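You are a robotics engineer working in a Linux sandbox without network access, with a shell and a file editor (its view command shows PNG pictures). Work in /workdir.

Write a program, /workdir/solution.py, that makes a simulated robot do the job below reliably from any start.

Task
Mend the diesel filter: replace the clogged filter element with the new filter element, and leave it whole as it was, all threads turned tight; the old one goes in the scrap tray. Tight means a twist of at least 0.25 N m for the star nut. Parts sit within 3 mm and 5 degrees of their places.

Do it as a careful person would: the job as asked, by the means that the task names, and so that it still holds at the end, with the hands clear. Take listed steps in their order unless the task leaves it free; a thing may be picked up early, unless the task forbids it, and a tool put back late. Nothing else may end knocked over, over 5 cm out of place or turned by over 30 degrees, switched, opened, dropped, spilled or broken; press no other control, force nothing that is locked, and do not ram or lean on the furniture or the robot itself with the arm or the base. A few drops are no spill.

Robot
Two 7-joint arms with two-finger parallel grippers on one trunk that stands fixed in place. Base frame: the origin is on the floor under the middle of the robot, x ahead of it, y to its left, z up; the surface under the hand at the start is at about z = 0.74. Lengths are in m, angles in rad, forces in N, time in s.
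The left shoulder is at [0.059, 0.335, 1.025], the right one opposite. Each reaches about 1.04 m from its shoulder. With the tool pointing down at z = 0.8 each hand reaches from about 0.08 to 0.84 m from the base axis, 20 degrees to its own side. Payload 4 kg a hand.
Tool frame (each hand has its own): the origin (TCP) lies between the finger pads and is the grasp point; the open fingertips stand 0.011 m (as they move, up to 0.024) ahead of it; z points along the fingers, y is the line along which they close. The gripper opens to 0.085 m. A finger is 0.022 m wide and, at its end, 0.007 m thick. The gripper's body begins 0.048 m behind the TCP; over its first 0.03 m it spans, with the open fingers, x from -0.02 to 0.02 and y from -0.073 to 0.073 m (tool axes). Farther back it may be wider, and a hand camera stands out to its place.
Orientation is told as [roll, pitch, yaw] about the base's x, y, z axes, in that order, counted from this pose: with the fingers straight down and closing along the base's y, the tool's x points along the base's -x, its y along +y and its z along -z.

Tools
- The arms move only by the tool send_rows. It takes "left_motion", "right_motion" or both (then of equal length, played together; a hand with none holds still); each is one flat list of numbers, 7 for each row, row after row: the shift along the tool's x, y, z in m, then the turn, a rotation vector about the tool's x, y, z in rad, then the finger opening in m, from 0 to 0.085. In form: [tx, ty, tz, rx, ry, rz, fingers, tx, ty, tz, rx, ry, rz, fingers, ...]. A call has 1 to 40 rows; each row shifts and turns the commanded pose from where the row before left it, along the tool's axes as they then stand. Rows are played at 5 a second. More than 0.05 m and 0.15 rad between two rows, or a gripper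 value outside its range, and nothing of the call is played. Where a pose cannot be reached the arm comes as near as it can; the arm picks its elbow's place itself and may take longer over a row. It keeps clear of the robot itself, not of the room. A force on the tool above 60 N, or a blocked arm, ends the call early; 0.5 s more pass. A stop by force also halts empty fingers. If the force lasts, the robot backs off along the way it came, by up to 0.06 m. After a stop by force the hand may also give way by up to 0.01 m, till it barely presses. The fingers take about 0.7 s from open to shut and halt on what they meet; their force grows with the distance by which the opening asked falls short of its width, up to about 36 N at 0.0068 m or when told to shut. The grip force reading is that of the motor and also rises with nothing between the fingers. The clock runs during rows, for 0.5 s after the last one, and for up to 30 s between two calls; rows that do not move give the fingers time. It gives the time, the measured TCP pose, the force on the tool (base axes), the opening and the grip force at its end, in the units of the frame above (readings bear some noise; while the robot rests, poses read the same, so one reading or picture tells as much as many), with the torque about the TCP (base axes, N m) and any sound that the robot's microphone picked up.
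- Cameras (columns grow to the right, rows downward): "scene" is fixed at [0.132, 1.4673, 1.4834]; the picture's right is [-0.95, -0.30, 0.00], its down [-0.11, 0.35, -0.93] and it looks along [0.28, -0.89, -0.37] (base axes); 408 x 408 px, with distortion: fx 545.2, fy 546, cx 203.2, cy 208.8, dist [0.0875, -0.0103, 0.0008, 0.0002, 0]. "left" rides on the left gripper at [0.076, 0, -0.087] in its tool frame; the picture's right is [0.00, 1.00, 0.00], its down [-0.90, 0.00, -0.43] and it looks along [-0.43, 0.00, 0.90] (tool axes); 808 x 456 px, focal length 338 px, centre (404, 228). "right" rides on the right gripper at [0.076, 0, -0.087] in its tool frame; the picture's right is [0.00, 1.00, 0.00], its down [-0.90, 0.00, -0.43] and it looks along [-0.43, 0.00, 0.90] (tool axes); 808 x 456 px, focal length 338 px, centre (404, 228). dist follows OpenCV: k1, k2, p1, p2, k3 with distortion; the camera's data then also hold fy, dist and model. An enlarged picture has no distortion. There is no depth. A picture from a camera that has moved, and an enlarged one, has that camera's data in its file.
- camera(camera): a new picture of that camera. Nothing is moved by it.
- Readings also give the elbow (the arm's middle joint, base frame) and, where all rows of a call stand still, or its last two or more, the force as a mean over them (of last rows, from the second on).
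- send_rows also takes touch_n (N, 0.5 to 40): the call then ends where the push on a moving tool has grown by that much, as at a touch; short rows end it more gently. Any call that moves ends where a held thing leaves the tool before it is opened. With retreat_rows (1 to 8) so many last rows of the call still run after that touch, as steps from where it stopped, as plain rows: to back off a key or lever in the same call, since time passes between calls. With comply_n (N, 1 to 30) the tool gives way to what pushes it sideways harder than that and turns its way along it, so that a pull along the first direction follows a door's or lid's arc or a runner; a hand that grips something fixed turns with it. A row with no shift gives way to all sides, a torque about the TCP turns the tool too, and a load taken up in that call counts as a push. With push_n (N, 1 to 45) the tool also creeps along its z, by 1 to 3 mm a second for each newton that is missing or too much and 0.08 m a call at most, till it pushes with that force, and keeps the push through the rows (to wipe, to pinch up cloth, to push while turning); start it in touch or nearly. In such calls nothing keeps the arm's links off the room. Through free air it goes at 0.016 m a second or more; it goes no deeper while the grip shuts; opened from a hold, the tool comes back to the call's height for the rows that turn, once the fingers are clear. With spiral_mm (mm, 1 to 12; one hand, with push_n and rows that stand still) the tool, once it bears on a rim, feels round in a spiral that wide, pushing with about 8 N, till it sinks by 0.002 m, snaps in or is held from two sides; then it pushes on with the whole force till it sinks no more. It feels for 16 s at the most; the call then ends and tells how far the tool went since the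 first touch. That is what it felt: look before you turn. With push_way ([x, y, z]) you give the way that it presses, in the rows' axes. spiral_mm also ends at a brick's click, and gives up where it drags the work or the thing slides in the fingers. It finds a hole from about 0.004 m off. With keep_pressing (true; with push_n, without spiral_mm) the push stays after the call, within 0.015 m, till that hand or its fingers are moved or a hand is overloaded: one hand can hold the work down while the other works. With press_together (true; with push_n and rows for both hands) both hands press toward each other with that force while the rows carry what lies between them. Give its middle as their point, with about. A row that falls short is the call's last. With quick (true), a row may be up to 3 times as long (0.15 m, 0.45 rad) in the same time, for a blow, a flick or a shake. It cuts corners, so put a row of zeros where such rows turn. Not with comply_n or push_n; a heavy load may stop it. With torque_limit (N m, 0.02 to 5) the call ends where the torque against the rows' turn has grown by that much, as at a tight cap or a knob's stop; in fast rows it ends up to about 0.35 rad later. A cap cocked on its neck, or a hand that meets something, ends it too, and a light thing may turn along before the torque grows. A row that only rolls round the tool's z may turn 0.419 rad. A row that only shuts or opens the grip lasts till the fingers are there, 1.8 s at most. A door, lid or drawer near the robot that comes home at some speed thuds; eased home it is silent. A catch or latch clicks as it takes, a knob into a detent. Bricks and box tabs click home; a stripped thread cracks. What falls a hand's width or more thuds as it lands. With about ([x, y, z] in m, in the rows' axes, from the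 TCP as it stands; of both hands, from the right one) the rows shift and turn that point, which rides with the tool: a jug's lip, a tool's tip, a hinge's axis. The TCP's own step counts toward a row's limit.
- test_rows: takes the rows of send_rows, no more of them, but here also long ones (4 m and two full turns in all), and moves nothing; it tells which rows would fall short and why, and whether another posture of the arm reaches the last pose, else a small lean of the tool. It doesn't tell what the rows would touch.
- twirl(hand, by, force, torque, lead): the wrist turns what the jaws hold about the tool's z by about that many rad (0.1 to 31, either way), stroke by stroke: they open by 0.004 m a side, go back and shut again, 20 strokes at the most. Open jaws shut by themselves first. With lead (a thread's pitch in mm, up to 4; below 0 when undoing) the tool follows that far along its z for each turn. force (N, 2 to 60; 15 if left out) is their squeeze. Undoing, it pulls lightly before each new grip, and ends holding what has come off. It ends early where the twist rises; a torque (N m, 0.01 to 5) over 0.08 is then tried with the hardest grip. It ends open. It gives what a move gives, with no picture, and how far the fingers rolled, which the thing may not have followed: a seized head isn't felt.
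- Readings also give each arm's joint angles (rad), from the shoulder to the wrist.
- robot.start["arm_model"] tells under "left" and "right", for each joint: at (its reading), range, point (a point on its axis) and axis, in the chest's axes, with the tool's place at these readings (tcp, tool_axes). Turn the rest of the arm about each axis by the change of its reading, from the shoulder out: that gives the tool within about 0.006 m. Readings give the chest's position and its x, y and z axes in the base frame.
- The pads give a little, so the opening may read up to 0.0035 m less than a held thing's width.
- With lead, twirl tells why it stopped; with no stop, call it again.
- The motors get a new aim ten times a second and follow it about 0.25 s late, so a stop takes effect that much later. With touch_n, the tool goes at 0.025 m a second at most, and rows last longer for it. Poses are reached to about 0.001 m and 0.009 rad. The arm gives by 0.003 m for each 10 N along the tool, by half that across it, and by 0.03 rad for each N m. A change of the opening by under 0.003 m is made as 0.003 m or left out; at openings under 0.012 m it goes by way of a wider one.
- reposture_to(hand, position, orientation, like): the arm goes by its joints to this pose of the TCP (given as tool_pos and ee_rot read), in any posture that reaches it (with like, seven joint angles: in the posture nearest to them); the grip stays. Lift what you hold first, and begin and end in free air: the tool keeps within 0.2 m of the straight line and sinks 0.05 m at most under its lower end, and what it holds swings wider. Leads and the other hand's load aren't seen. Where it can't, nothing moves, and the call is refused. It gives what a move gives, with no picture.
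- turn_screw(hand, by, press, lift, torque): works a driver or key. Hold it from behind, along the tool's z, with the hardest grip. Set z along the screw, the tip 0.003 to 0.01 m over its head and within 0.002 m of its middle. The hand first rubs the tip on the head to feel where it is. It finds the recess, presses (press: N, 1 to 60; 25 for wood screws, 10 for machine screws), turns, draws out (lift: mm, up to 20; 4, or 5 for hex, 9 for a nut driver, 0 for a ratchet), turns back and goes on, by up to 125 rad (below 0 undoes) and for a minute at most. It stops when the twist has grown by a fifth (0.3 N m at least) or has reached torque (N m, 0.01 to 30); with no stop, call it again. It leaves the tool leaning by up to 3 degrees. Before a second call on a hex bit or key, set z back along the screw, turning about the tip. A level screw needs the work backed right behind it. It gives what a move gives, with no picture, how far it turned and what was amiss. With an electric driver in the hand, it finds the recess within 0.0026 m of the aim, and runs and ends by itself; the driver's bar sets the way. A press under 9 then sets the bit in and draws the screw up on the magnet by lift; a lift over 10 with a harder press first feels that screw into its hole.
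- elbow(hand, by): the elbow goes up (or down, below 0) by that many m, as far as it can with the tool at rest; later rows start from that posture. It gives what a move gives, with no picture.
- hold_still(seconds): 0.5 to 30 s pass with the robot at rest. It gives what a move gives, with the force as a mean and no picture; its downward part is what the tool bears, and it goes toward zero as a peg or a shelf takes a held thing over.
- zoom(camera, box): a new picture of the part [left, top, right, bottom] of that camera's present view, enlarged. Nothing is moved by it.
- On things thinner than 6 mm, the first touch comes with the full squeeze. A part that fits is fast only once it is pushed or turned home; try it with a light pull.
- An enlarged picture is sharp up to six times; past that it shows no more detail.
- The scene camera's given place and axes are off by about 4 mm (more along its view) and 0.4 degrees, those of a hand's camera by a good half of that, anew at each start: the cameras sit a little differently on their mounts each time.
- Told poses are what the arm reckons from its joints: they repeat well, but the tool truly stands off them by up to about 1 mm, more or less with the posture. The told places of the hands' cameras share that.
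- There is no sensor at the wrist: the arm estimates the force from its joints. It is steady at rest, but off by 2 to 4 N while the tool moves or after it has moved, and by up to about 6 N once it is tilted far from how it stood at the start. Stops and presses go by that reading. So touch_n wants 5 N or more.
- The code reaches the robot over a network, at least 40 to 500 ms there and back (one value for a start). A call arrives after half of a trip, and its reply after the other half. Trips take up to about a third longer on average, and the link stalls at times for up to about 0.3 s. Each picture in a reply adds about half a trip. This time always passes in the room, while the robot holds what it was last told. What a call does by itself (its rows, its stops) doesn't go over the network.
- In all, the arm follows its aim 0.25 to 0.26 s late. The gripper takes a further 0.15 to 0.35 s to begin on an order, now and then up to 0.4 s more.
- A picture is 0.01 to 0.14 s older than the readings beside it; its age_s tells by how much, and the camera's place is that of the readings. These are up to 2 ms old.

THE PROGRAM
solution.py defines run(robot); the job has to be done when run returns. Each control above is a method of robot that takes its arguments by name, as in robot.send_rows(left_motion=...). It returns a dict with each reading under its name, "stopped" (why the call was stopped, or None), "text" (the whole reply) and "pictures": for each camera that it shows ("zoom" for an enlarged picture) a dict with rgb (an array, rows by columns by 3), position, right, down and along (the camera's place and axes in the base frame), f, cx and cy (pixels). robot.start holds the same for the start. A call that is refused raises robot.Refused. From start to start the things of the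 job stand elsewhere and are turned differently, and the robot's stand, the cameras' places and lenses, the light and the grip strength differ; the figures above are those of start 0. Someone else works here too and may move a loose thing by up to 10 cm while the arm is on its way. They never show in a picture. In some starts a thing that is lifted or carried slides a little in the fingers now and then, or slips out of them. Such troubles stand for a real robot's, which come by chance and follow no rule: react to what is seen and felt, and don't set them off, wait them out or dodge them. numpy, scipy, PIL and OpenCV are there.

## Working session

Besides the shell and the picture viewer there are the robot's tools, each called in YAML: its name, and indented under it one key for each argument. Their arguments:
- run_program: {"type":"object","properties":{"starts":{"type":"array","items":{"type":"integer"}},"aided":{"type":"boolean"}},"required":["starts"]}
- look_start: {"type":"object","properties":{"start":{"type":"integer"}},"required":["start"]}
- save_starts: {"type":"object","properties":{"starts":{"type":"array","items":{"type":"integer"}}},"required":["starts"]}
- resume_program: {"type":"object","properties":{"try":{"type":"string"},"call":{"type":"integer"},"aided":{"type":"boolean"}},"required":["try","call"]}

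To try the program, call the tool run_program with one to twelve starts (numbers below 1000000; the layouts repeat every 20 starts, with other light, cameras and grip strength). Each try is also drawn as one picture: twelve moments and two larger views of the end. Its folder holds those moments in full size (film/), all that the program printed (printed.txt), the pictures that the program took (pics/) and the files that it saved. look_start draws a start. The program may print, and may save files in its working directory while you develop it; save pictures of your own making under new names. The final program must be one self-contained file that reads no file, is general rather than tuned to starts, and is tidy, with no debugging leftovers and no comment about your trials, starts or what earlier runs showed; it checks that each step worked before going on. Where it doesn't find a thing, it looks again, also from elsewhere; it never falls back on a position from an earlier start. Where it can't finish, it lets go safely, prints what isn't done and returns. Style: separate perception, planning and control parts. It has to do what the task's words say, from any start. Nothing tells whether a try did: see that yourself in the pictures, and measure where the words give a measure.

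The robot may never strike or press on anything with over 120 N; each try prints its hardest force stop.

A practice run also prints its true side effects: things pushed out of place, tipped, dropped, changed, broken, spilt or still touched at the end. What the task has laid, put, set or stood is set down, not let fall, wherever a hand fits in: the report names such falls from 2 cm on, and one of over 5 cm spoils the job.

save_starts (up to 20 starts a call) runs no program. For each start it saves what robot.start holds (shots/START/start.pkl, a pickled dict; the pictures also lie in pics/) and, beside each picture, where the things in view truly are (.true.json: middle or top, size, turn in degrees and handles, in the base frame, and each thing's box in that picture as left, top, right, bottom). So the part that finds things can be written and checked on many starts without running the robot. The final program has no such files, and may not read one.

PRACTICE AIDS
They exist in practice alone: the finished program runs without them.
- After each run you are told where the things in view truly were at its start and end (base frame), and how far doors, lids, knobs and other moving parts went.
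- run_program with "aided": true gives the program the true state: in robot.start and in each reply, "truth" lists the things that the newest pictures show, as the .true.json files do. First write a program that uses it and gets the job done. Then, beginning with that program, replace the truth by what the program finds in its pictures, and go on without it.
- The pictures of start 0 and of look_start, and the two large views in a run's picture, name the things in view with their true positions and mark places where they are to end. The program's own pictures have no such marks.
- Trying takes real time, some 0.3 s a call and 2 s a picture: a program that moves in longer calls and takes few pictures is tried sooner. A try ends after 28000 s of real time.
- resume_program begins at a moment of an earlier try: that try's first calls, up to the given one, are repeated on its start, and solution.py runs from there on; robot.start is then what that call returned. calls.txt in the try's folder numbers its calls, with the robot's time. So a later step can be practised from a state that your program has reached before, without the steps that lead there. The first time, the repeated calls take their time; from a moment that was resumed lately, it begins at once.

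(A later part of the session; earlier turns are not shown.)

```bash
cd /workdir; sed -n 1,300p src/f_job.py
```

```text
# ======================================================================================
# The job
# ======================================================================================

ATTEMPTS = 6
HOVER = 60 * MM
CARRY_STEP = 0.042      # per row
TOUCH = 6.0             # N
NUT_PRESS = 2 * MM      # bearing down on the nut keeps the filter from turning with it
WANTED_TWIST = 0.5      # N m; tight is 0.25, and the reading is coarse
LEAST_TWIST = 0.33
CLOCKWISE, ANTICLOCKWISE = 1, -1


class Mender:
    """Takes the filter apart, changes its element and puts it together, checking each step."""

    def __init__(self, robot):
        self.arm, self.spare_arm = Arm(robot, "left"), Arm(robot, "right")
        self.eye = Eye(robot, self.arm)
        self.scene = None
        self.held, self.in_hand = None, None
        self.lost = {}
        self.idle_twists = [0.0]    # what the arm reads after turning a nut that runs freely

    def steps(self):
        return [("find the filter, the new element and the tray", self.survey),
                ("take off the star nut", lambda: self.take_off(NUT)),
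                ("take off the dome", lambda: self.take_off(DOME)),
                ("take off the pressure plate with its spring", lambda: self.take_off(PLATE)),
                ("put the clogged element in the scrap tray", self.scrap),
                ("fit the new element", lambda: self.put_on(NEW_ELEMENT)),
                ("fit the pressure plate", lambda: self.put_on(PLATE)),
                ("see that the spring sits on the pressure plate", self.fit_spring),
                ("fit the dome", lambda: self.put_on(DOME)),
                ("screw the star nut tight", self.fasten),
                ("check that the clogged element is still in the tray", self.scrap)]

    def attempt(self, step):
        """Does a step, and begins it anew after a setback."""
        reason = None
        if self.scene:
            self.scene.obstacles.clear()
        for _ in range(ATTEMPTS):
            try:
                if reason is not None:
                    print(f"Trying again: {reason}.")
                    self.regroup()
                return step()
            except Setback as setback:
                reason = setback
        raise Unfinished(reason)

    def regroup(self):
        """Gets the hand clear after a setback. A loose part that is still held stays in it."""
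        if self.carries():
            return self.arm.rise_to(self.safe_height)
        if self.held is not None:
            self.lost[self.held] = self.foot
        self.held = None
        self.arm.set_fingers(FULL_OPENING)
        self.arm.wait(1.0)
        self.arm.rise_to(self.safe_height)
        for part, near in list(self.lost.items()):
            self.search(part, near)
            del self.lost[part]
            for other, pose in self.scene.loose(but=part):
                if flat_distance(pose.p, self.scene.places[part].p) < 0.15:
                    self.sight(other)

    def withdraw(self):
        """Sets down what is held, if that can be done, and takes the hand up and away."""
        try:
            if self.carries():
                self.attempt(self.park)
        finally:
            if self.carries():
                self.arm.feel(self.arm.aim.shifted(-0.25 * UP), TOUCH)
            self.held = None
            self.arm.set_fingers(FULL_OPENING)
            self.arm.rise_to(0.98)
            self.arm.move(within_reach(self.arm.aim.at_height(1.1)))

    # ---- Looking ---------------------------------------------------------------------

    def look(self, part, close_on=None):
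        """A Finder for a new picture in which to seek the part, enlarged round a pose if given."""
        screens = self.scene.screens(but=part) if self.scene else []
        if self.held not in (None, part):
            screens.append(Body(self.held.shape, self.arm.pose @ self.in_hand))
        return self.eye.look(screens, close_on and Body(part.shape, close_on))

    def glance(self, part, radius=12 * MM):
        """Seeks the part close to its known pose and records it. Gives its pose, or None."""
        known = self.scene.places[part]
        pose = self.look(part, known).locate(part, known, radius, NUT.period / 2)
        if pose is not None:
            self.scene.record(part, pose)
        return pose

    def detect(self, finder, part, near, radius, hint=None):
        """The poses that the picture allows for the part, on the stud or loose, the likeliest first."""
        found = finder.locate_loose(part, near, radius, self.scene.floor)
        found.append(hint and finder.locate(part, hint, 6 * MM, 0.15))
        if part.seat and flat_distance(near, self.scene.filter.p) < radius:
            for lift in np.arange(0, BOWL.height - part.seat, 7.5 * MM):
                pose = finder.locate(part, self.scene.seat(part).shifted(lift * UP), 4 * MM, TURN)
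                if pose is not None and flat_distance(pose.p, self.scene.filter.p) < 4 * MM:
                    found.append(pose)
        return finder.ranked(part, found, lambda pose: self.scene.credit(part, pose))

    def scan(self, part, near, radius):
        """Seeks the part round this place, makes sure by an enlarged picture and records it."""
        for guess in self.detect(self.look(part), part, near, radius)[:3]:
            for pose in self.detect(self.look(part, guess), part, part.middle(guess), 25 * MM, guess):
                self.scene.record(part, pose)
                return pose
        return None

    def tour(self, near):
        """Takes the camera to one viewpoint after another: round this place, then over the bench."""
        for point in ([] if near is None else [near]) + sweep_points():
            for tool in viewpoints(point):
                if self.held is not None:
                    tool = within_reach(Pose(tool.p, rotation((tool.yaw - self.arm.aim.yaw) * UP) @ self.arm.aim.R))
                self.arm.travel(tool, self.safe_height)
                yield point

    def search(self, part, near):
        """Looks for a part from elsewhere, and records it."""
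        if not any(self.scan(part, point, 0.25) for point in self.tour(near)):
            raise Unfinished(f"the {part.name} was not found")

    def sight(self, part):
        """Updates a part's pose: from where the hand is if it can, else from elsewhere."""
        if self.glance(part) is not None:
            return
        if part in self.scene.mounted:
            self.sight_filter()
        if self.scan(part, self.scene.places[part].p, 0.14) is None:
            self.search(part, self.scene.places[part].p)

    def sight_filter(self):
        """Updates the filter's pose. Tells whether it still stood about where it was."""
        whole, known = assembly(self.scene.mounted), self.scene.filter
        pose = self.look(BOWL, known).locate(whole, known, 12 * MM, 0.3)
        pose = pose or self.look(BOWL).locate(whole, known, 0.14, TURN)
        self.scene.move_filter(pose or self.search_filter(whole, known.p))
        return pose is not None and flat_distance(pose.p, known.p) < 12 * MM

    def filter_in_place(self):
        """Whether the base plate's colour shows where it was, as far as that is in sight."""
        seen, blue = self.look(BOWL).share("blue", self.scene.filter.to_world(BOWL.patch))
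        return blue >= 0.6 * seen - 0.05

    def search_filter(self, whole, near):
        for point in self.tour(near):
            pose = self.look(BOWL).locate(whole, Pose(at_height(point, BOARD_TOP)), 0.3, TURN)
            if pose is not None:
                return pose
        raise Unfinished("the filter was not found")

    def sight_held(self):
        """Measures how the held part lies in the fingers."""
        tool = self.arm.pose
        guess = tool @ self.in_hand
        finder = self.eye.look(close_on=Body(self.held.shape, guess))
        pose = finder.locate_held(self.held, guess, tool.R[:, 1])
        if pose is not None:
            self.in_hand = tool.inverse() @ pose
        elif not self.grips(self.held):
            raise Setback(f"the {self.held.name} is no longer in the fingers")

    def survey(self):
        first = Finder(self.eye.first, self.eye.palette)
        if self.scene is None:
            whole = assembly([OLD_ELEMENT, PLATE, DOME, NUT])
            pose = first.locate(whole, Pose(at_height(sweep_points()[0], BOARD_TOP)), 0.45, TURN)
            self.scene = Scene((pose or self.search_filter(whole, None)).at_height(BOARD_TOP))
            self.spare_arm.move(aside_pose(self.scene, self.spare_arm.turn))
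        scene = self.scene
        self.calibrate()
        self.find_board(first)
        for part in (NEW_ELEMENT, TRAY):
            first.screens = scene.screens(but=part)
            poses = self.detect(first, part, scene.filter.p, 0.42)
            if poses:
                scene.record(part, poses[0])
            else:
                self.search(part, scene.filter.p)

    def calibrate(self):
        scene, sightings = self.scene, []
        for tool in calibration_poses(scene):
            self.arm.travel(tool, self.safe_height)
            finder = self.look(BOWL, scene.filter)
            pose = finder.locate(assembly(scene.mounted), scene.filter, 25 * MM, 0.1)
            if pose is None:
                self.sight_filter()
                raise Setback("the filter wasn't where it was seen")
            sightings.append((finder, pose))
        scene.move_filter(self.eye.calibrate(sightings, scene.mounted, BOARD_TOP))

    def find_board(self, first):
        guess = self.scene.filter.at_height(BENCH_HEIGHT)
        for finder in chain([first], self.overviews()):
            self.scene.board = finder.locate(BOARD, guess, 0.18, 0.08)
            if self.scene.board is not None:
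                return self.eye.palette.adapt(finder.view, self.scene.board)
        raise Unfinished("the board under the filter was not found")

    def overviews(self):
        """New pictures of the filter's surroundings, for as long as more are asked for."""
        return (self.look(BOARD) for _ in self.tour(self.scene.filter.p))

    # ---- Picking up and setting down -------------------------------------------------

    @property
    def safe_height(self):
        """The height of the TCP at which the hand and its load pass over the filter."""
        if self.held is None:
            return 0.97
        return self.scene.stud_tip[2] + STUD_CLEARANCE - (self.arm.aim.R @ self.in_hand.p)[2]

    @property
    def foot(self):
        return self.arm.pose.to_world(self.in_hand.p)

    def grips(self, part):
        return self.arm.opening == 0 and abs(self.arm.width - part.grip_width) < 4 * MM

    def carries(self):
        return self.held is not None and self.grips(self.held) and self.held not in self.scene.mounted

    def hover_over(self, part, wanted_turn):
        """Brings the open hand above the part, following it if it was moved. Gives the wrist's turn."""
        for _ in range(ATTEMPTS):
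            expected = self.scene.places[part]
            turn, _ = choose_turn(self.scene, part, expected, wanted_turn)
            self.arm.travel(within_reach(grasp_pose(part, expected, turn).at_height(0.975)), self.safe_height)
            self.arm.set_fingers(open_width(part))
            self.sight(part)
            if np.linalg.norm(self.scene.places[part].p - expected.p) < 12 * MM and self.arm.aim.p[2] < 0.98:
                return turn
        raise Setback(f"the hand didn't get above the {part.name}")

    def approach(self, part, wanted_turn):
        """Hovers over the part, after making it stand where it can be taken. Gives the wrist's turn."""
        for _ in range(ATTEMPTS):
            turn = self.hover_over(part, wanted_turn)
            pose = self.scene.places[part]
            turn, gap = choose_turn(self.scene, part, pose, turn)
            if part in self.scene.mounted or (gap > 0 and pose.lean < 0.1):
                return turn
            self.stand_up(part)
        raise Unfinished(f"the {part.name} doesn't stand where the hand can take it")

    def lower_to(self, target, allowance, force=TOUCH, step=4 * MM):
        """Lowers the tool gently to this pose. Tells whether it got to within the allowance."""
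        for _ in range(4):
            before = self.arm.pose.p[2]
            touched = self.arm.feel(target, force, step)
            reached = self.arm.pose.p[2]
            if not touched or reached < target.p[2] + allowance:
                return True
            if before - reached < 1.5 * MM:
                break
        return False

    def lower_round(self, part, tool):
        """Lowers the open fingers to this pose, and notes where they were if they meet something."""
        if not self.lower_to(tool, 3 * MM):
            tips = self.arm.pose.to_world([(0, side * (self.arm.width / 2 + 3 * MM), 10 * MM) for side in (1, -1)])
            self.scene.obstacles += [(x, y, MM, z) for x, y, z in tips]
            raise Setback(f"the fingers met something on the way to the {part.name}")

    def grasp(self, part, wanted_turn):
        """Lowers the open fingers round the part, centres them by a last look and shuts them."""
        turn = self.approach(part, wanted_turn)
        tool = grasp_pose(part, self.scene.places[part], turn)
        self.arm.travel(tool.at_height(np.clip(tool.p[2] + 30 * MM, 0.86, self.arm.aim.p[2])), self.safe_height, 0.025)
        self.lower_round(part, tool)
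        pose = self.glance(part, 8 * MM)
        if pose is None:
            raise Setback(f"the {part.name} isn't between the fingers")
        self.arm.move(grasp_pose(part, pose, self.arm.turn))
        self.shut_on(part)
        self.held, self.in_hand = part, pose_in_hand(part, pose, self.arm.pose)

    def shut_on(self, part):
        self.arm.set_fingers(0.0)
        if not self.grips(part):
            raise Setback(f"the fingers didn't get hold of the {part.name}")

    def pick(self, part, wanted_turn):
        """Takes the part from wherever it is, and lifts it clear."""
        if self.held is part:
            return
        if part is NUT and part in self.scene.mounted:
            self.unscrew()
```

```bash
cd /workdir; sed -n 300,600p src/f_job.py
```

```text
            self.unscrew()
        else:
            self.grasp(part, wanted_turn)
        on_stud = part in self.scene.mounted
        self.scene.remove(part)
        if on_stud:
            self.draw_off_stud()
        else:
            self.arm.move(self.arm.aim.shifted(20 * MM * UP), step=0.01)
        if not self.grips(part):
            raise Setback(f"the {part.name} didn't come up with the hand")

    def draw_off_stud(self):
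        clear = self.arm.aim.at_height(self.safe_height)
        for _ in range(3):
            if not self.arm.feel(clear, 2 * TOUCH, step=5 * MM):
                return
        self.scene.record(self.held, self.arm.pose @ self.in_hand)
        raise Setback(f"the {self.held.name} stuck on the stud")

    def release(self):
        self.arm.set_fingers(open_width(self.held))
        self.held = None

    def carry(self, foot, turn):
        """Brings the held part, upright, to where its foot is at this point."""
        self.arm.travel(carrying_pose(self.held, self.in_hand, foot, turn), self.safe_height, CARRY_STEP)

    def set_down(self, spot, turn):
        """From just above the spot, stands the held part on it. Tells whether the way was free."""
        part = self.held
        self.sight_held()
        self.carry(at_height(spot, self.foot[2]), turn)
        if not self.lower_to(carrying_pose(part, self.in_hand, spot - 15 * MM * UP, turn), 21 * MM):
            return False
        self.scene.record(part, Pose.upright(self.foot, (self.arm.pose @ self.in_hand).yaw))
        self.release()
        self.arm.move(self.arm.aim.shifted(-HOVER * self.arm.aim.R[:, 2]), step=0.02)
        return True

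    def free_spots(self, part):
        for overview in self.overviews():
            spots = parking_spots(self.scene, part, overview)
            if spots:
                return spots
        raise Unfinished(f"no free place was seen for the {part.name}")

    def park(self, spot=None):
        """Stands the held part on this spot, or on one that it looks for."""
        part = self.held
        if part is None:
            return
        spot = self.free_spots(part)[0] if spot is None else spot
        turn, _ = choose_turn(self.scene, part, Pose(spot), self.arm.turn)
        self.carry(spot + 25 * MM * UP, turn)
        if not self.set_down(spot, turn):
            self.scene.obstacles.append((*spot[:2], 30 * MM, self.foot[2]))
            raise Setback(f"something was in the way of the {part.name}")
        self.sight(part)

    def take_off(self, part):
        if part in self.scene.mounted or self.held is part:
            spot = self.free_spots(part)[0]
            self.pick(part, choose_turn(self.scene, part, Pose(spot), 0.0)[0])
            self.park(spot)

    def scrap(self):
        """Stands the clogged element in the tray, unless it is seen there."""
        scene = self.scene
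        if self.held is None:
            self.arm.travel(next(viewpoints(scene.places[TRAY].p)), self.safe_height)
            self.sight(TRAY)
            if OLD_ELEMENT not in scene.mounted and self.is_scrapped():
                return
        self.pick(OLD_ELEMENT, TRAY_TURN)
        for _ in range(3):
            self.carry(scrap_spot(scene) + 45 * MM * UP, TRAY_TURN)
            self.sight(TRAY)
            if flat_distance(scrap_spot(scene), self.foot) < 15 * MM:
                break
        else:
            raise Setback("the clogged element didn't get above the tray")
        if not self.set_down(scrap_spot(scene), TRAY_TURN):
            raise Setback("something was in the way over the tray")
        if not self.is_scrapped():
            raise Setback("the clogged element isn't in the tray")

    def is_scrapped(self):
        self.sight(OLD_ELEMENT)
        return self.scene.is_scrapped()

    # ---- Parts that have fallen ------------------------------------------------------

    def stand_up(self, part):
        """Moves a loose part to a free spot and tips it towards upright, then sees how it rests."""
        spots = self.free_spots(part)
        self.hover_over(part, 0.0)
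        grasp, put = self.choose_tipping(part, spots)
        self.arm.set_fingers(open_width(part.fallen))
        self.arm.travel(grasp.shifted(HOVER * UP), TIPPING_HEIGHT)
        self.lower_round(part, grasp)
        self.lost[part] = put.p
        self.scene.remove(part)
        self.shut_on(part.fallen)
        try:
            self.arm.move(grasp.shifted(20 * MM * UP), step=0.01)
            self.arm.travel(put.shifted(25 * MM * UP), TIPPING_HEIGHT)
        finally:
            if self.grips(part.fallen):
                self.lower_to(self.arm.aim.at_height(put.p[2] - 10 * MM), 15 * MM, step=3 * MM)
        self.regroup()

    def choose_tipping(self, part, spots):
        """The best grasp and setting-down pose for tipping the part that the arm can reach."""
        for grasp, puts in islice(tipping_plans(self.scene, part, spots), 40):
            way_in = route(self.arm.aim, grasp, TIPPING_HEIGHT)
            if puts and self.arm.can_move(*way_in):
                for put in puts[:8]:
                    if self.arm.can_move(*way_in, *route(grasp, put, TIPPING_HEIGHT)):
                        return grasp, put
        raise Unfinished(f"the {part.name} lies where the hand can't take it")

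    # ---- Putting parts on the stud ---------------------------------------------------

    def sight_stud(self, part, turn):
        """Measures where the stud is, with the hand turned as it will be for this part."""
        for _ in range(ATTEMPTS):
            self.arm.travel(stud_view(self.scene, part, turn, self.held is not None), self.safe_height)
            if self.sight_filter():
                return
        raise Setback("the filter wasn't found at rest")

    def start_on_stud(self, part, wanted_turn):
        """Fetches the part and lowers it until the stud's tip has entered its hole."""
        turn = wanted_turn
        if self.held is not part:
            turn, _ = choose_turn(self.scene, part, self.scene.places[part], wanted_turn)
        for trial in range(4):
            self.sight_stud(part, turn)
            self.pick(part, turn)
            if self.enter_stud(part, turn, groping=trial > 0) and (trial or self.filter_in_place()):
                return
            self.arm.rise_to(self.safe_height)
        raise Setback(f"the {part.name} didn't go on the stud")

    def enter_stud(self, part, turn, groping):
        tip = self.scene.stud_tip
        self.carry(tip + STUD_CLEARANCE * UP, turn)
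        self.sight_held()
        self.carry(tip + 5 * MM * UP, turn)
        entered = tip - (part.mouth + (1.7 * MM if part is NUT else 6 * MM)) * UP
        target = carrying_pose(part, self.in_hand, entered - 6 * MM * UP, turn)
        if self.lower_to(target, 6 * MM, TOUCH - 1, step=4 * MM if part.mouth else 2 * MM):
            return True
        if groping:
            self.arm.feel_for_hole()
        return self.foot[2] < entered[2]

    def put_on(self, part):
        scene = self.scene
        if not scene.is_seated(part):
            self.start_on_stud(part, 0.0)
            self.lower_to_seat(part)
            scene.record(part, scene.seat(part))
            self.release()
            self.arm.move(self.arm.aim.at_height(0.97), step=0.02)
            self.sight(part)
        if not scene.is_seated(part):
            raise Setback(f"the {part.name} isn't down on its seat")

    def lower_to_seat(self, part):
        """Takes the part down the stud. One that lands on a rim is eased, to centre itself when let go."""
        seated = self.arm.pose.p[2] - self.foot[2] + self.scene.seat(part).p[2]
        palm_over_stud = self.scene.stud_tip[2] - 45 * MM
        if not self.lower_to(self.arm.aim.at_height(max(seated - 5 * MM, palm_over_stud)), 18 * MM, step=3 * MM):
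            raise Setback(f"the {part.name} stuck on the stud")
        if self.arm.pose.p[2] > max(seated, palm_over_stud) + 4 * MM:
            self.arm.move(self.arm.aim.shifted(2 * MM * UP))

    def fit_spring(self):
        """The spring travels on its plate. If it has come off, it is found and put back."""
        if self.held is None and SPRING not in self.scene.places:
            self.hover_over(PLATE, self.arm.turn)
            plate = self.scene.places[PLATE]
            seen, brass = self.look(PLATE, plate).share("brass", plate.to_world(SPRING_COIL))
            if brass < 0.8 * seen:
                return
            self.search(SPRING, plate.p)
        self.put_on(SPRING)
        self.scene.remove(SPRING)

    # ---- The star nut ----------------------------------------------------------------

    @property
    def nut_height(self):
        """How far above its seat the nut was last seen."""
        return self.scene.places[NUT].p[2] - self.scene.seat(NUT).p[2]

    @property
    def nut_axis(self):
        return self.in_hand.p * [1, 1, 0]

    def grip_nut(self, way):
        """Grips the nut on the stud, with the wrist wound back for a stroke that way."""
        if self.held is NUT and abs(self.in_hand.p[0]) > 2.5 * MM:
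            self.release()
        if self.held is not NUT:
            return self.grasp(NUT, way * GRASP_TURN)
        self.arm.set_fingers(open_width(NUT))
        self.arm.roll(-way * NUT.period * ((WRIST_TURN - way * self.arm.turn) // NUT.period), self.nut_axis)
        pose = self.glance(NUT, 8 * MM)
        if pose is None or flat_distance(pose.p, self.foot) > 5 * MM:
            raise Setback("the star nut isn't between the fingers")
        if abs(self.arm.aim.p[2] - pose.p[2] - NUT.grip_height) > 2 * MM:
            self.arm.move(self.arm.aim.at_height(pose.p[2] + NUT.grip_height))
        self.shut_on(NUT)
        self.in_hand.p[2] = self.arm.pose.p[2] - pose.p[2]

    def stroke_left(self, way):
        return min(way * self.arm.turn + WRIST_TURN - 0.15, 4 * NUT.period)

    def turn_nut(self, angle, press=NUT_PRESS, **options):
        """Turns the held nut along its thread, clockwise above 0. Tells whether its twist rose."""
        return self.arm.roll(angle, self.nut_axis, NUT_PITCH * angle / TURN, press, **options)

    def thread_holds(self):
        """Pulls lightly at the held nut. Tells whether it stayed on the stud."""
        at_rest = self.arm.aim
        holds = self.arm.feel(at_rest.shifted(7 * MM * UP), TOUCH - 1, step=1.5 * MM)
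        if holds:
            self.arm.move(at_rest)
        return holds

    def unscrew(self):
        """Turns the nut until it comes off with a light pull, and ends holding it."""
        for _ in range(14):
            self.grip_nut(ANTICLOCKWISE)
            self.turn_nut(-self.stroke_left(ANTICLOCKWISE))
            if self.nut_height > NUT_TRAVEL - 2 * MM and not self.thread_holds():
                return
        raise Unfinished("the star nut didn't come off")

    def fasten(self):
        scene = self.scene
        if NUT not in scene.mounted:
            self.start_on_stud(NUT, GRASP_TURN)
            scene.record(NUT, self.arm.pose @ self.in_hand)
            self.turn_nut(self.stroke_left(CLOCKWISE))
            if not self.thread_holds():
                scene.remove(NUT)
                raise Setback("the star nut didn't catch its thread")
        if not any(self.screw_stroke() for _ in range(16)):
            raise Unfinished("the star nut didn't get tight")
        self.release()
        self.arm.move(self.arm.aim.shifted(45 * MM * UP), step=0.015)
        self.sight(NUT)
        if not scene.is_seated(NUT):
            raise Unfinished("the star nut is tight before it is down on the dome")

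    def screw_stroke(self):
        """One clockwise stroke of the wrist, slow near the seat. Tells whether it left the nut tight."""
        self.grip_nut(CLOCKWISE)
        pace = dict(step=0.135, torque_limit=0.35) if self.nut_height < 2.2 * MM else dict(torque_limit=0.5)
        while self.stroke_left(CLOCKWISE) > 0.1 and self.turn_nut(self.stroke_left(CLOCKWISE), **pace):
            if self.tighten():
                return True
        self.idle_twists.append(self.arm.twist)
        return False

    def tighten(self):
        """Turns on in small steps while the twist rises. Tells whether the nut is tight."""
        self.arm.move(self.arm.aim.at_height(self.arm.aim.p[2] - NUT_PRESS))
        idle, twists = max(np.median(self.idle_twists), 0.0), [0.0]
        while len(twists) < 9 and not (len(twists) > 4 and max(twists[-3:]) < 0.2):
            self.turn_nut(0.04, press=0.0)
            twists.append(self.arm.twist - idle)
            if min(twists[-2:]) > WANTED_TWIST:
                return True
        self.arm.move(self.arm.aim.shifted(NUT_PRESS * UP))
        return np.mean(twists[-3:]) > LEAST_TWIST


def run(robot):
    mender = Mender(robot)
    steps = mender.steps()
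    try:
        while steps:
            mender.attempt(steps[0][1])
            steps.pop(0)
        print("The filter is mended.")
    except (Unfinished, Setback, robot.Refused) as problem:
        print(f"Stopped: {problem}. Not done: {'; '.join(name for name, _ in steps)}.")
    try:
        mender.withdraw()
    except (Unfinished, Setback, robot.Refused) as problem:
        print(f"The hand may not be clear: {problem}.")
```

```bash
cd /workdir; cat dev/lg.sh dev/sm.sh; cat dev/trace.py; cat runs/028_start61/printed.txt; cat runs/028_start61/log.txt | cut -c1-420 | head -60
```

```text
#!/bin/bash
# lg.sh RUN from to : compact log between call numbers
awk -v a=$2 -v b=$3 '/^[0-9]+ /{n=$1} n>=a && n<=b' /workdir/runs/$1/log.txt | sed -E 's#/look/look##; s#^([0-9]+ t[0-9]+)/[0-9]+#\1#; s#[a-z_/]*/([a-z_]+/[a-z_]+/[a-z_]+)#\1#; s#0\.([0-9]{3,4})#.\1#g; s#stopped in row ([0-9]+) \(left hand\): #STOP\1 #; s#the force on the tool changed by as much as was asked#touch#; s#\(the readings are from after the stop\)##; s# r (-?\.00[0-9] ){2}# r #; s#^ +#  #' | cut -c1-${4:-190}
#!/bin/bash
# sm.sh RUNPREFIX : summary of events per run
for d in /workdir/runs/$1*; do echo "== $(basename $d)"; grep -E '>>>|left the tool|NONE|out of reach' $d/log.txt | cut -c1-150 | head -${2:-12}
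 echo "  twists: $(grep 'tighten/turn_nut' $d/log.txt | sed -E 's/.*Mz (-?[0-9.]+).*/\1/' | tr '\n' ' ')"
 echo "  held: $(grep 'locate_held' $d/log.txt | sed -E 's/ *locate_held ([a-z ]+) .*lean ([0-9.]+) moved (\S+) (\S+) (\S+).*/\1 L\2 \3,\4,\5;/; s/pressure //; s/star //; s/ element//' | tr '\n' ' ')"
done


# ---- development tracing ----
import sys as _sys, time as _time, pickle as _pickle, traceback as _tb
_LOG = None; _TR = {}; _N = [0, 0]; _T0 = _time.time(); _SAVE = True; _M = [None]
_NAMES = {'filter dome': 'dome', 'star nut': 'star nut', 'diesel filter bowl': 'filter bowl', 'pressure plate': 'pressure plate',
          'clogged filter element': 'clogged element', 'new filter element': 'new element', 'filter job board': 'board', 'filter scrap': 'scrap tray', 'filter spring': 'spring'}
def _log(*a): print(*a, file=_LOG, flush=True)
def _f(v, k=1, n=4): return ' '.join(f'{x * k:.{n}f}' for x in v)
def _stack():
    out = []; f = _sys._getframe(2)
    while f:
        n = f.f_code.co_name
        if not n.startswith(('_', '<')) and n not in ('run', 'attempt', 'call') and f.f_globals is globals(): out.append(n)
        f = f.f_back
    return '/'.join(out[::-1])
def _truth(d):
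    for t in d.get('truth') or []:
        if t['name'] in _NAMES or 'spring' in t['name']:
            c = t.get('centre', t.get('top')); z = t.get('foot_top_z', [c[2]])[0]
            v = (c[0], c[1], z if t.get('tilt', 0) < 9 else c[2], t['yaw'], t.get('tilt', 0)); n = _NAMES.get(t['name'], t['name'])
            if _TR.get(n) != v: _log('      T', n, *v)
            _TR[n] = v
class _Proxy:
    def __init__(s, r): s.r = r; s.start = r.start; s.Refused = r.Refused; s.last = r.start
    def __getattr__(s, name):
        def call(**kw):
            d = getattr(s.r, name)(**kw); _N[0] += 1
            side = 'right' if 'right_motion' in kw else 'left'
            if name in ('camera', 'zoom'):
                _N[1] += 1; _log(f'{_N[0]} {name} #{_N[1]} {_stack()}'); _truth(d)
                if _SAVE:
                    p = dict(list(d['pictures'].values())[0]); p['png'] = cv2.imencode('.png', p.pop('rgb'))[1].tobytes(); L = s.last
                    tag = _stack().replace('/look', '').split('/')[-1]
                    p.update(tag=tag, truth=d.get('truth'), tcp=np.array(L['left_tool_pos']), width=L['left_width'], cam=kw['camera'],
                             R=Rotation.from_euler('xyz', L['left_ee_rot']).as_matrix() @ TOOL_DOWN, stack=_stack(),
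                             mount=_M[0].eye.mount if _M[0] else None)
                    _pickle.dump(p, open(f'shot{_N[1]:03d}_{tag}.pkl', 'wb'))
                return d
            if name == 'test_rows': _log(f'{_N[0]} test_rows', d['text'][:160].replace(chr(10), ' ')); return d
            s.last = d; m = kw.get(side + '_motion'); o = {k: v for k, v in kw.items() if 'motion' not in k and k != 'about'}
            ex = [l.split('; the commanded')[0] for l in d['text'].split('\n') if l and not l.startswith(('time', 'left_', 'right_', 'chest', 'left joints', 'right joints'))]
            _log(f"{_N[0]} t{d['time']:.0f}/{_time.time() - _T0:.0f} {_stack()} {len(m) // 7 if m else name} {o or ''} p {_f(d[side + '_tool_pos'])} r {_f(d[side + '_ee_rot'], n=3)}"
                 f" F {_f(d[side + '_ft_force'], n=1)} Mz {d[side + '_moment'][2]} w {d[side + '_width']} j7 {d[side + '_joint angles'][-1]}", *ex)
            return d
        return call
def _spy(cls, name):
    plain = getattr(cls, name)
    def _spied(s, part, guess, *a, **k):
        t = _time.process_time(); r = plain(s, part, guess, *a, **k); t = _time.process_time() - t
        v = _TR.get(part.name); e = ''
        if r is not None and v: e = 'err ' + _f((r.p if v[4] < 9 else part.middle(r)) - v[:3], 1e3, 1)
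        if r is not None or t > 3 or _sys._getframe(1).f_code.co_name not in ('detect', '<listcomp>', 'locate_loose'):
            _log(f'      {name} {part.name} {t:.1f}s', f'NONE near {_f(guess.p)}' if r is None else f'{_f(r.p)} yaw {np.degrees(r.yaw):.1f} lean {np.degrees(r.lean):.1f} moved {_f(r.p - guess.p, 1e3, 1)} m {s.merit(part, r):.0f}', e)
        return r
    setattr(cls, name, _spied)
_spy(Finder, 'locate'); _spy(Finder, 'locate_held')
_share0 = Finder.share
def _share1(s, colour, points):
    r = _share0(s, colour, points)
    if np.ndim(r[0]) == 0: _log('      share', colour, f'{r[0]:.2f} {r[1]:.2f}')
    return r
Finder.share = _share1
_init = Mender.__init__
def _new_init(s, robot): _init(s, robot); _M[0] = s
Mender.__init__ = _new_init
_run = run; _print = print
def print(*a, **k):
    _print(*a, **k)
    if 'file' not in k: _log('>>>', *a)
def run(robot):
    global _LOG
    _LOG = open('log.txt', 'w'); _N[:] = 0, 0; _TR.clear(); _truth(robot.start)
    try: _run(_Proxy(robot))
    except Exception: print(_tb.format_exc())
    if _M[0]: _log('mount', _f(_M[0].eye.mount, 1e3, 1))
Trying again: a pose was out of reach.
Trying again: a pose was out of reach.
Trying again: a pose was out of reach.
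Trying again: a pose was out of reach.
Trying again: a pose was out of reach.
Stopped: a pose was out of reach. Not done: find the filter, the new element and the tray; take off the star nut; take off the dome; take off the pressure plate with its spring; put the clogged element in the scrap tray; fit the new element; fit the pressure plate; see that the spring sits on the pressure plate; fit the dome; screw the star nut tight; check that the clogged element is still in the tray.
The hand may not be clear: a pose was out of reach.
      T new element 0.476 0.278 0.752 -151.0 0
      T dome 0.535 0.02 0.821 -90.0 0
      T star nut 0.535 0.02 0.906 -90.0 0
      T scrap tray 0.535 -0.245 0.756 -90.0 0
      T filter bowl 0.535 0.02 0.752 -90.0 0
      T board 0.605 0.02 0.74 -90.0 0
      locate filter bowl 1.0s 0.5353 0.0183 0.7461 yaw 0.5 lean 0.0 moved 35.3 -81.7 -5.9 m 82 err 0.3 -1.7 -5.9
1 t5/7 survey/move 14  p 0.2799 -0.4015 1.1502 r 0.004 0.000 -1.033 F 0.4 -1.6 -1.4 Mz 0.11 w 0.0852 j7 2.494
2 t11/12 survey/calibrate/travel/move 35  p 0.5266 0.0586 1.0022 r 0.002 -0.003 -2.499 F -1.7 0.4 0.4 Mz 0.09 w 0.0852 j7 -1.78 left hand out of reach, approached as far as the arm can: row 28 (row 28: joint 1 at its end (1 is at the shoulder); short by 0.004 m and 0.052 rad)
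>>> Trying again: a pose was out of reach.
3 t12/13 regroup/wait hold_still {'seconds': 1.0} p 0.5265 0.0586 1.0025 r 0.002 -0.002 -2.501 F -1.6 0.3 0.4 Mz 0.1 w 0.0852 j7 -1.778
4 t13/13 survey/calibrate/travel/move 8  p 0.5282 0.0576 1.0018 r 0.009 -0.004 -2.463 F -1.3 0.1 0.9 Mz 0.03 w 0.0852 j7 -1.827 left hand out of reach, approached as far as the arm can: row 1 (row 1: joint 1 at its end (1 is at the shoulder); short by 0.006 m and 0.087 rad)
>>> Trying again: a pose was out of reach.
5 t15/14 regroup/wait hold_still {'seconds': 1.0} p 0.5282 0.0576 1.0019 r 0.009 -0.004 -2.465 F -1.3 0.0 1.0 Mz 0.04 w 0.0852 j7 -1.827
6 t16/15 survey/calibrate/travel/move 8  p 0.5304 0.0568 1.0013 r 0.009 -0.003 -2.429 F -1.3 0.2 -0.2 Mz 0.12 w 0.0852 j7 -1.866 left hand out of reach, approached as far as the arm can: row 1 (row 1: joint 1 at its end (1 is at the shoulder); short by 0.006 m and 0.087 rad)
>>> Trying again: a pose was out of reach.
7 t17/16 regroup/wait hold_still {'seconds': 1.0} p 0.5302 0.0569 1.0013 r 0.009 -0.003 -2.429 F -1.2 0.3 -0.3 Mz 0.12 w 0.0852 j7 -1.866
8 t18/17 survey/calibrate/travel/move 7  p 0.5316 0.0563 1.0009 r 0.016 -0.007 -2.403 F -1.4 -0.2 0.3 Mz 0.07 w 0.0852 j7 -1.888 left hand out of reach, approached as far as the arm can: row 1 (row 1: joint 1 at its end (1 is at the shoulder); short by 0.008 m and 0.105 rad)
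>>> Trying again: a pose was out of reach.
9 t20/18 regroup/wait hold_still {'seconds': 1.0} p 0.5316 0.0562 1.0008 r 0.016 -0.007 -2.403 F -1.4 -0.3 0.3 Mz 0.07 w 0.0852 j7 -1.888
10 t20/18 survey/calibrate/travel/move 7  p 0.5330 0.0567 1.0001 r 0.016 -0.007 -2.370 F -0.6 0.0 1.2 Mz -0.03 w 0.0852 j7 -1.915 left hand out of reach, approached as far as the arm can: row 1 (row 1: joint 1 at its end (1 is at the shoulder); short by 0.008 m and 0.105 rad)
>>> Trying again: a pose was out of reach.
11 t22/19 regroup/wait hold_still {'seconds': 1.0} p 0.5330 0.0566 1.0001 r 0.016 -0.007 -2.372 F -0.5 0.1 1.3 Mz -0.02 w 0.0852 j7 -1.915
12 t23/20 survey/calibrate/travel/move 7  p 0.5354 0.0558 1.0002 r 0.016 -0.007 -2.344 F -1.0 0.9 1.3 Mz 0.05 w 0.0852 j7 -1.934 left hand out of reach, approached as far as the arm can: row 1 (row 1: joint 1 at its end (1 is at the shoulder); short by 0.007 m and 0.105 rad)
>>> Stopped: a pose was out of reach. Not done: find the filter, the new element and the tray; take off the star nut; take off the dome; take off the pressure plate with its spring; put the clogged element in the scrap tray; fit the new element; fit the pressure plate; see that the spring sits on the pressure plate; fit the dome; screw the star nut tight; check that the clogged element is still in the tray.
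13 t24/20 withdraw/move 5  p 0.5368 0.0578 1.0130 r 0.024 -0.010 -2.337 F -0.3 -1.8 -0.9 Mz 0.01 w 0.0852 j7 -1.936 left hand out of reach, approached as far as the arm can: row 1 (row 1: joint 1 at its end (1 is at the shoulder); short by 0.012 m and 0.017 rad)
>>> The hand may not be clear: a pose was out of reach.
mount 0.0 0.0 0.0 0.0 0.0 0.0
```

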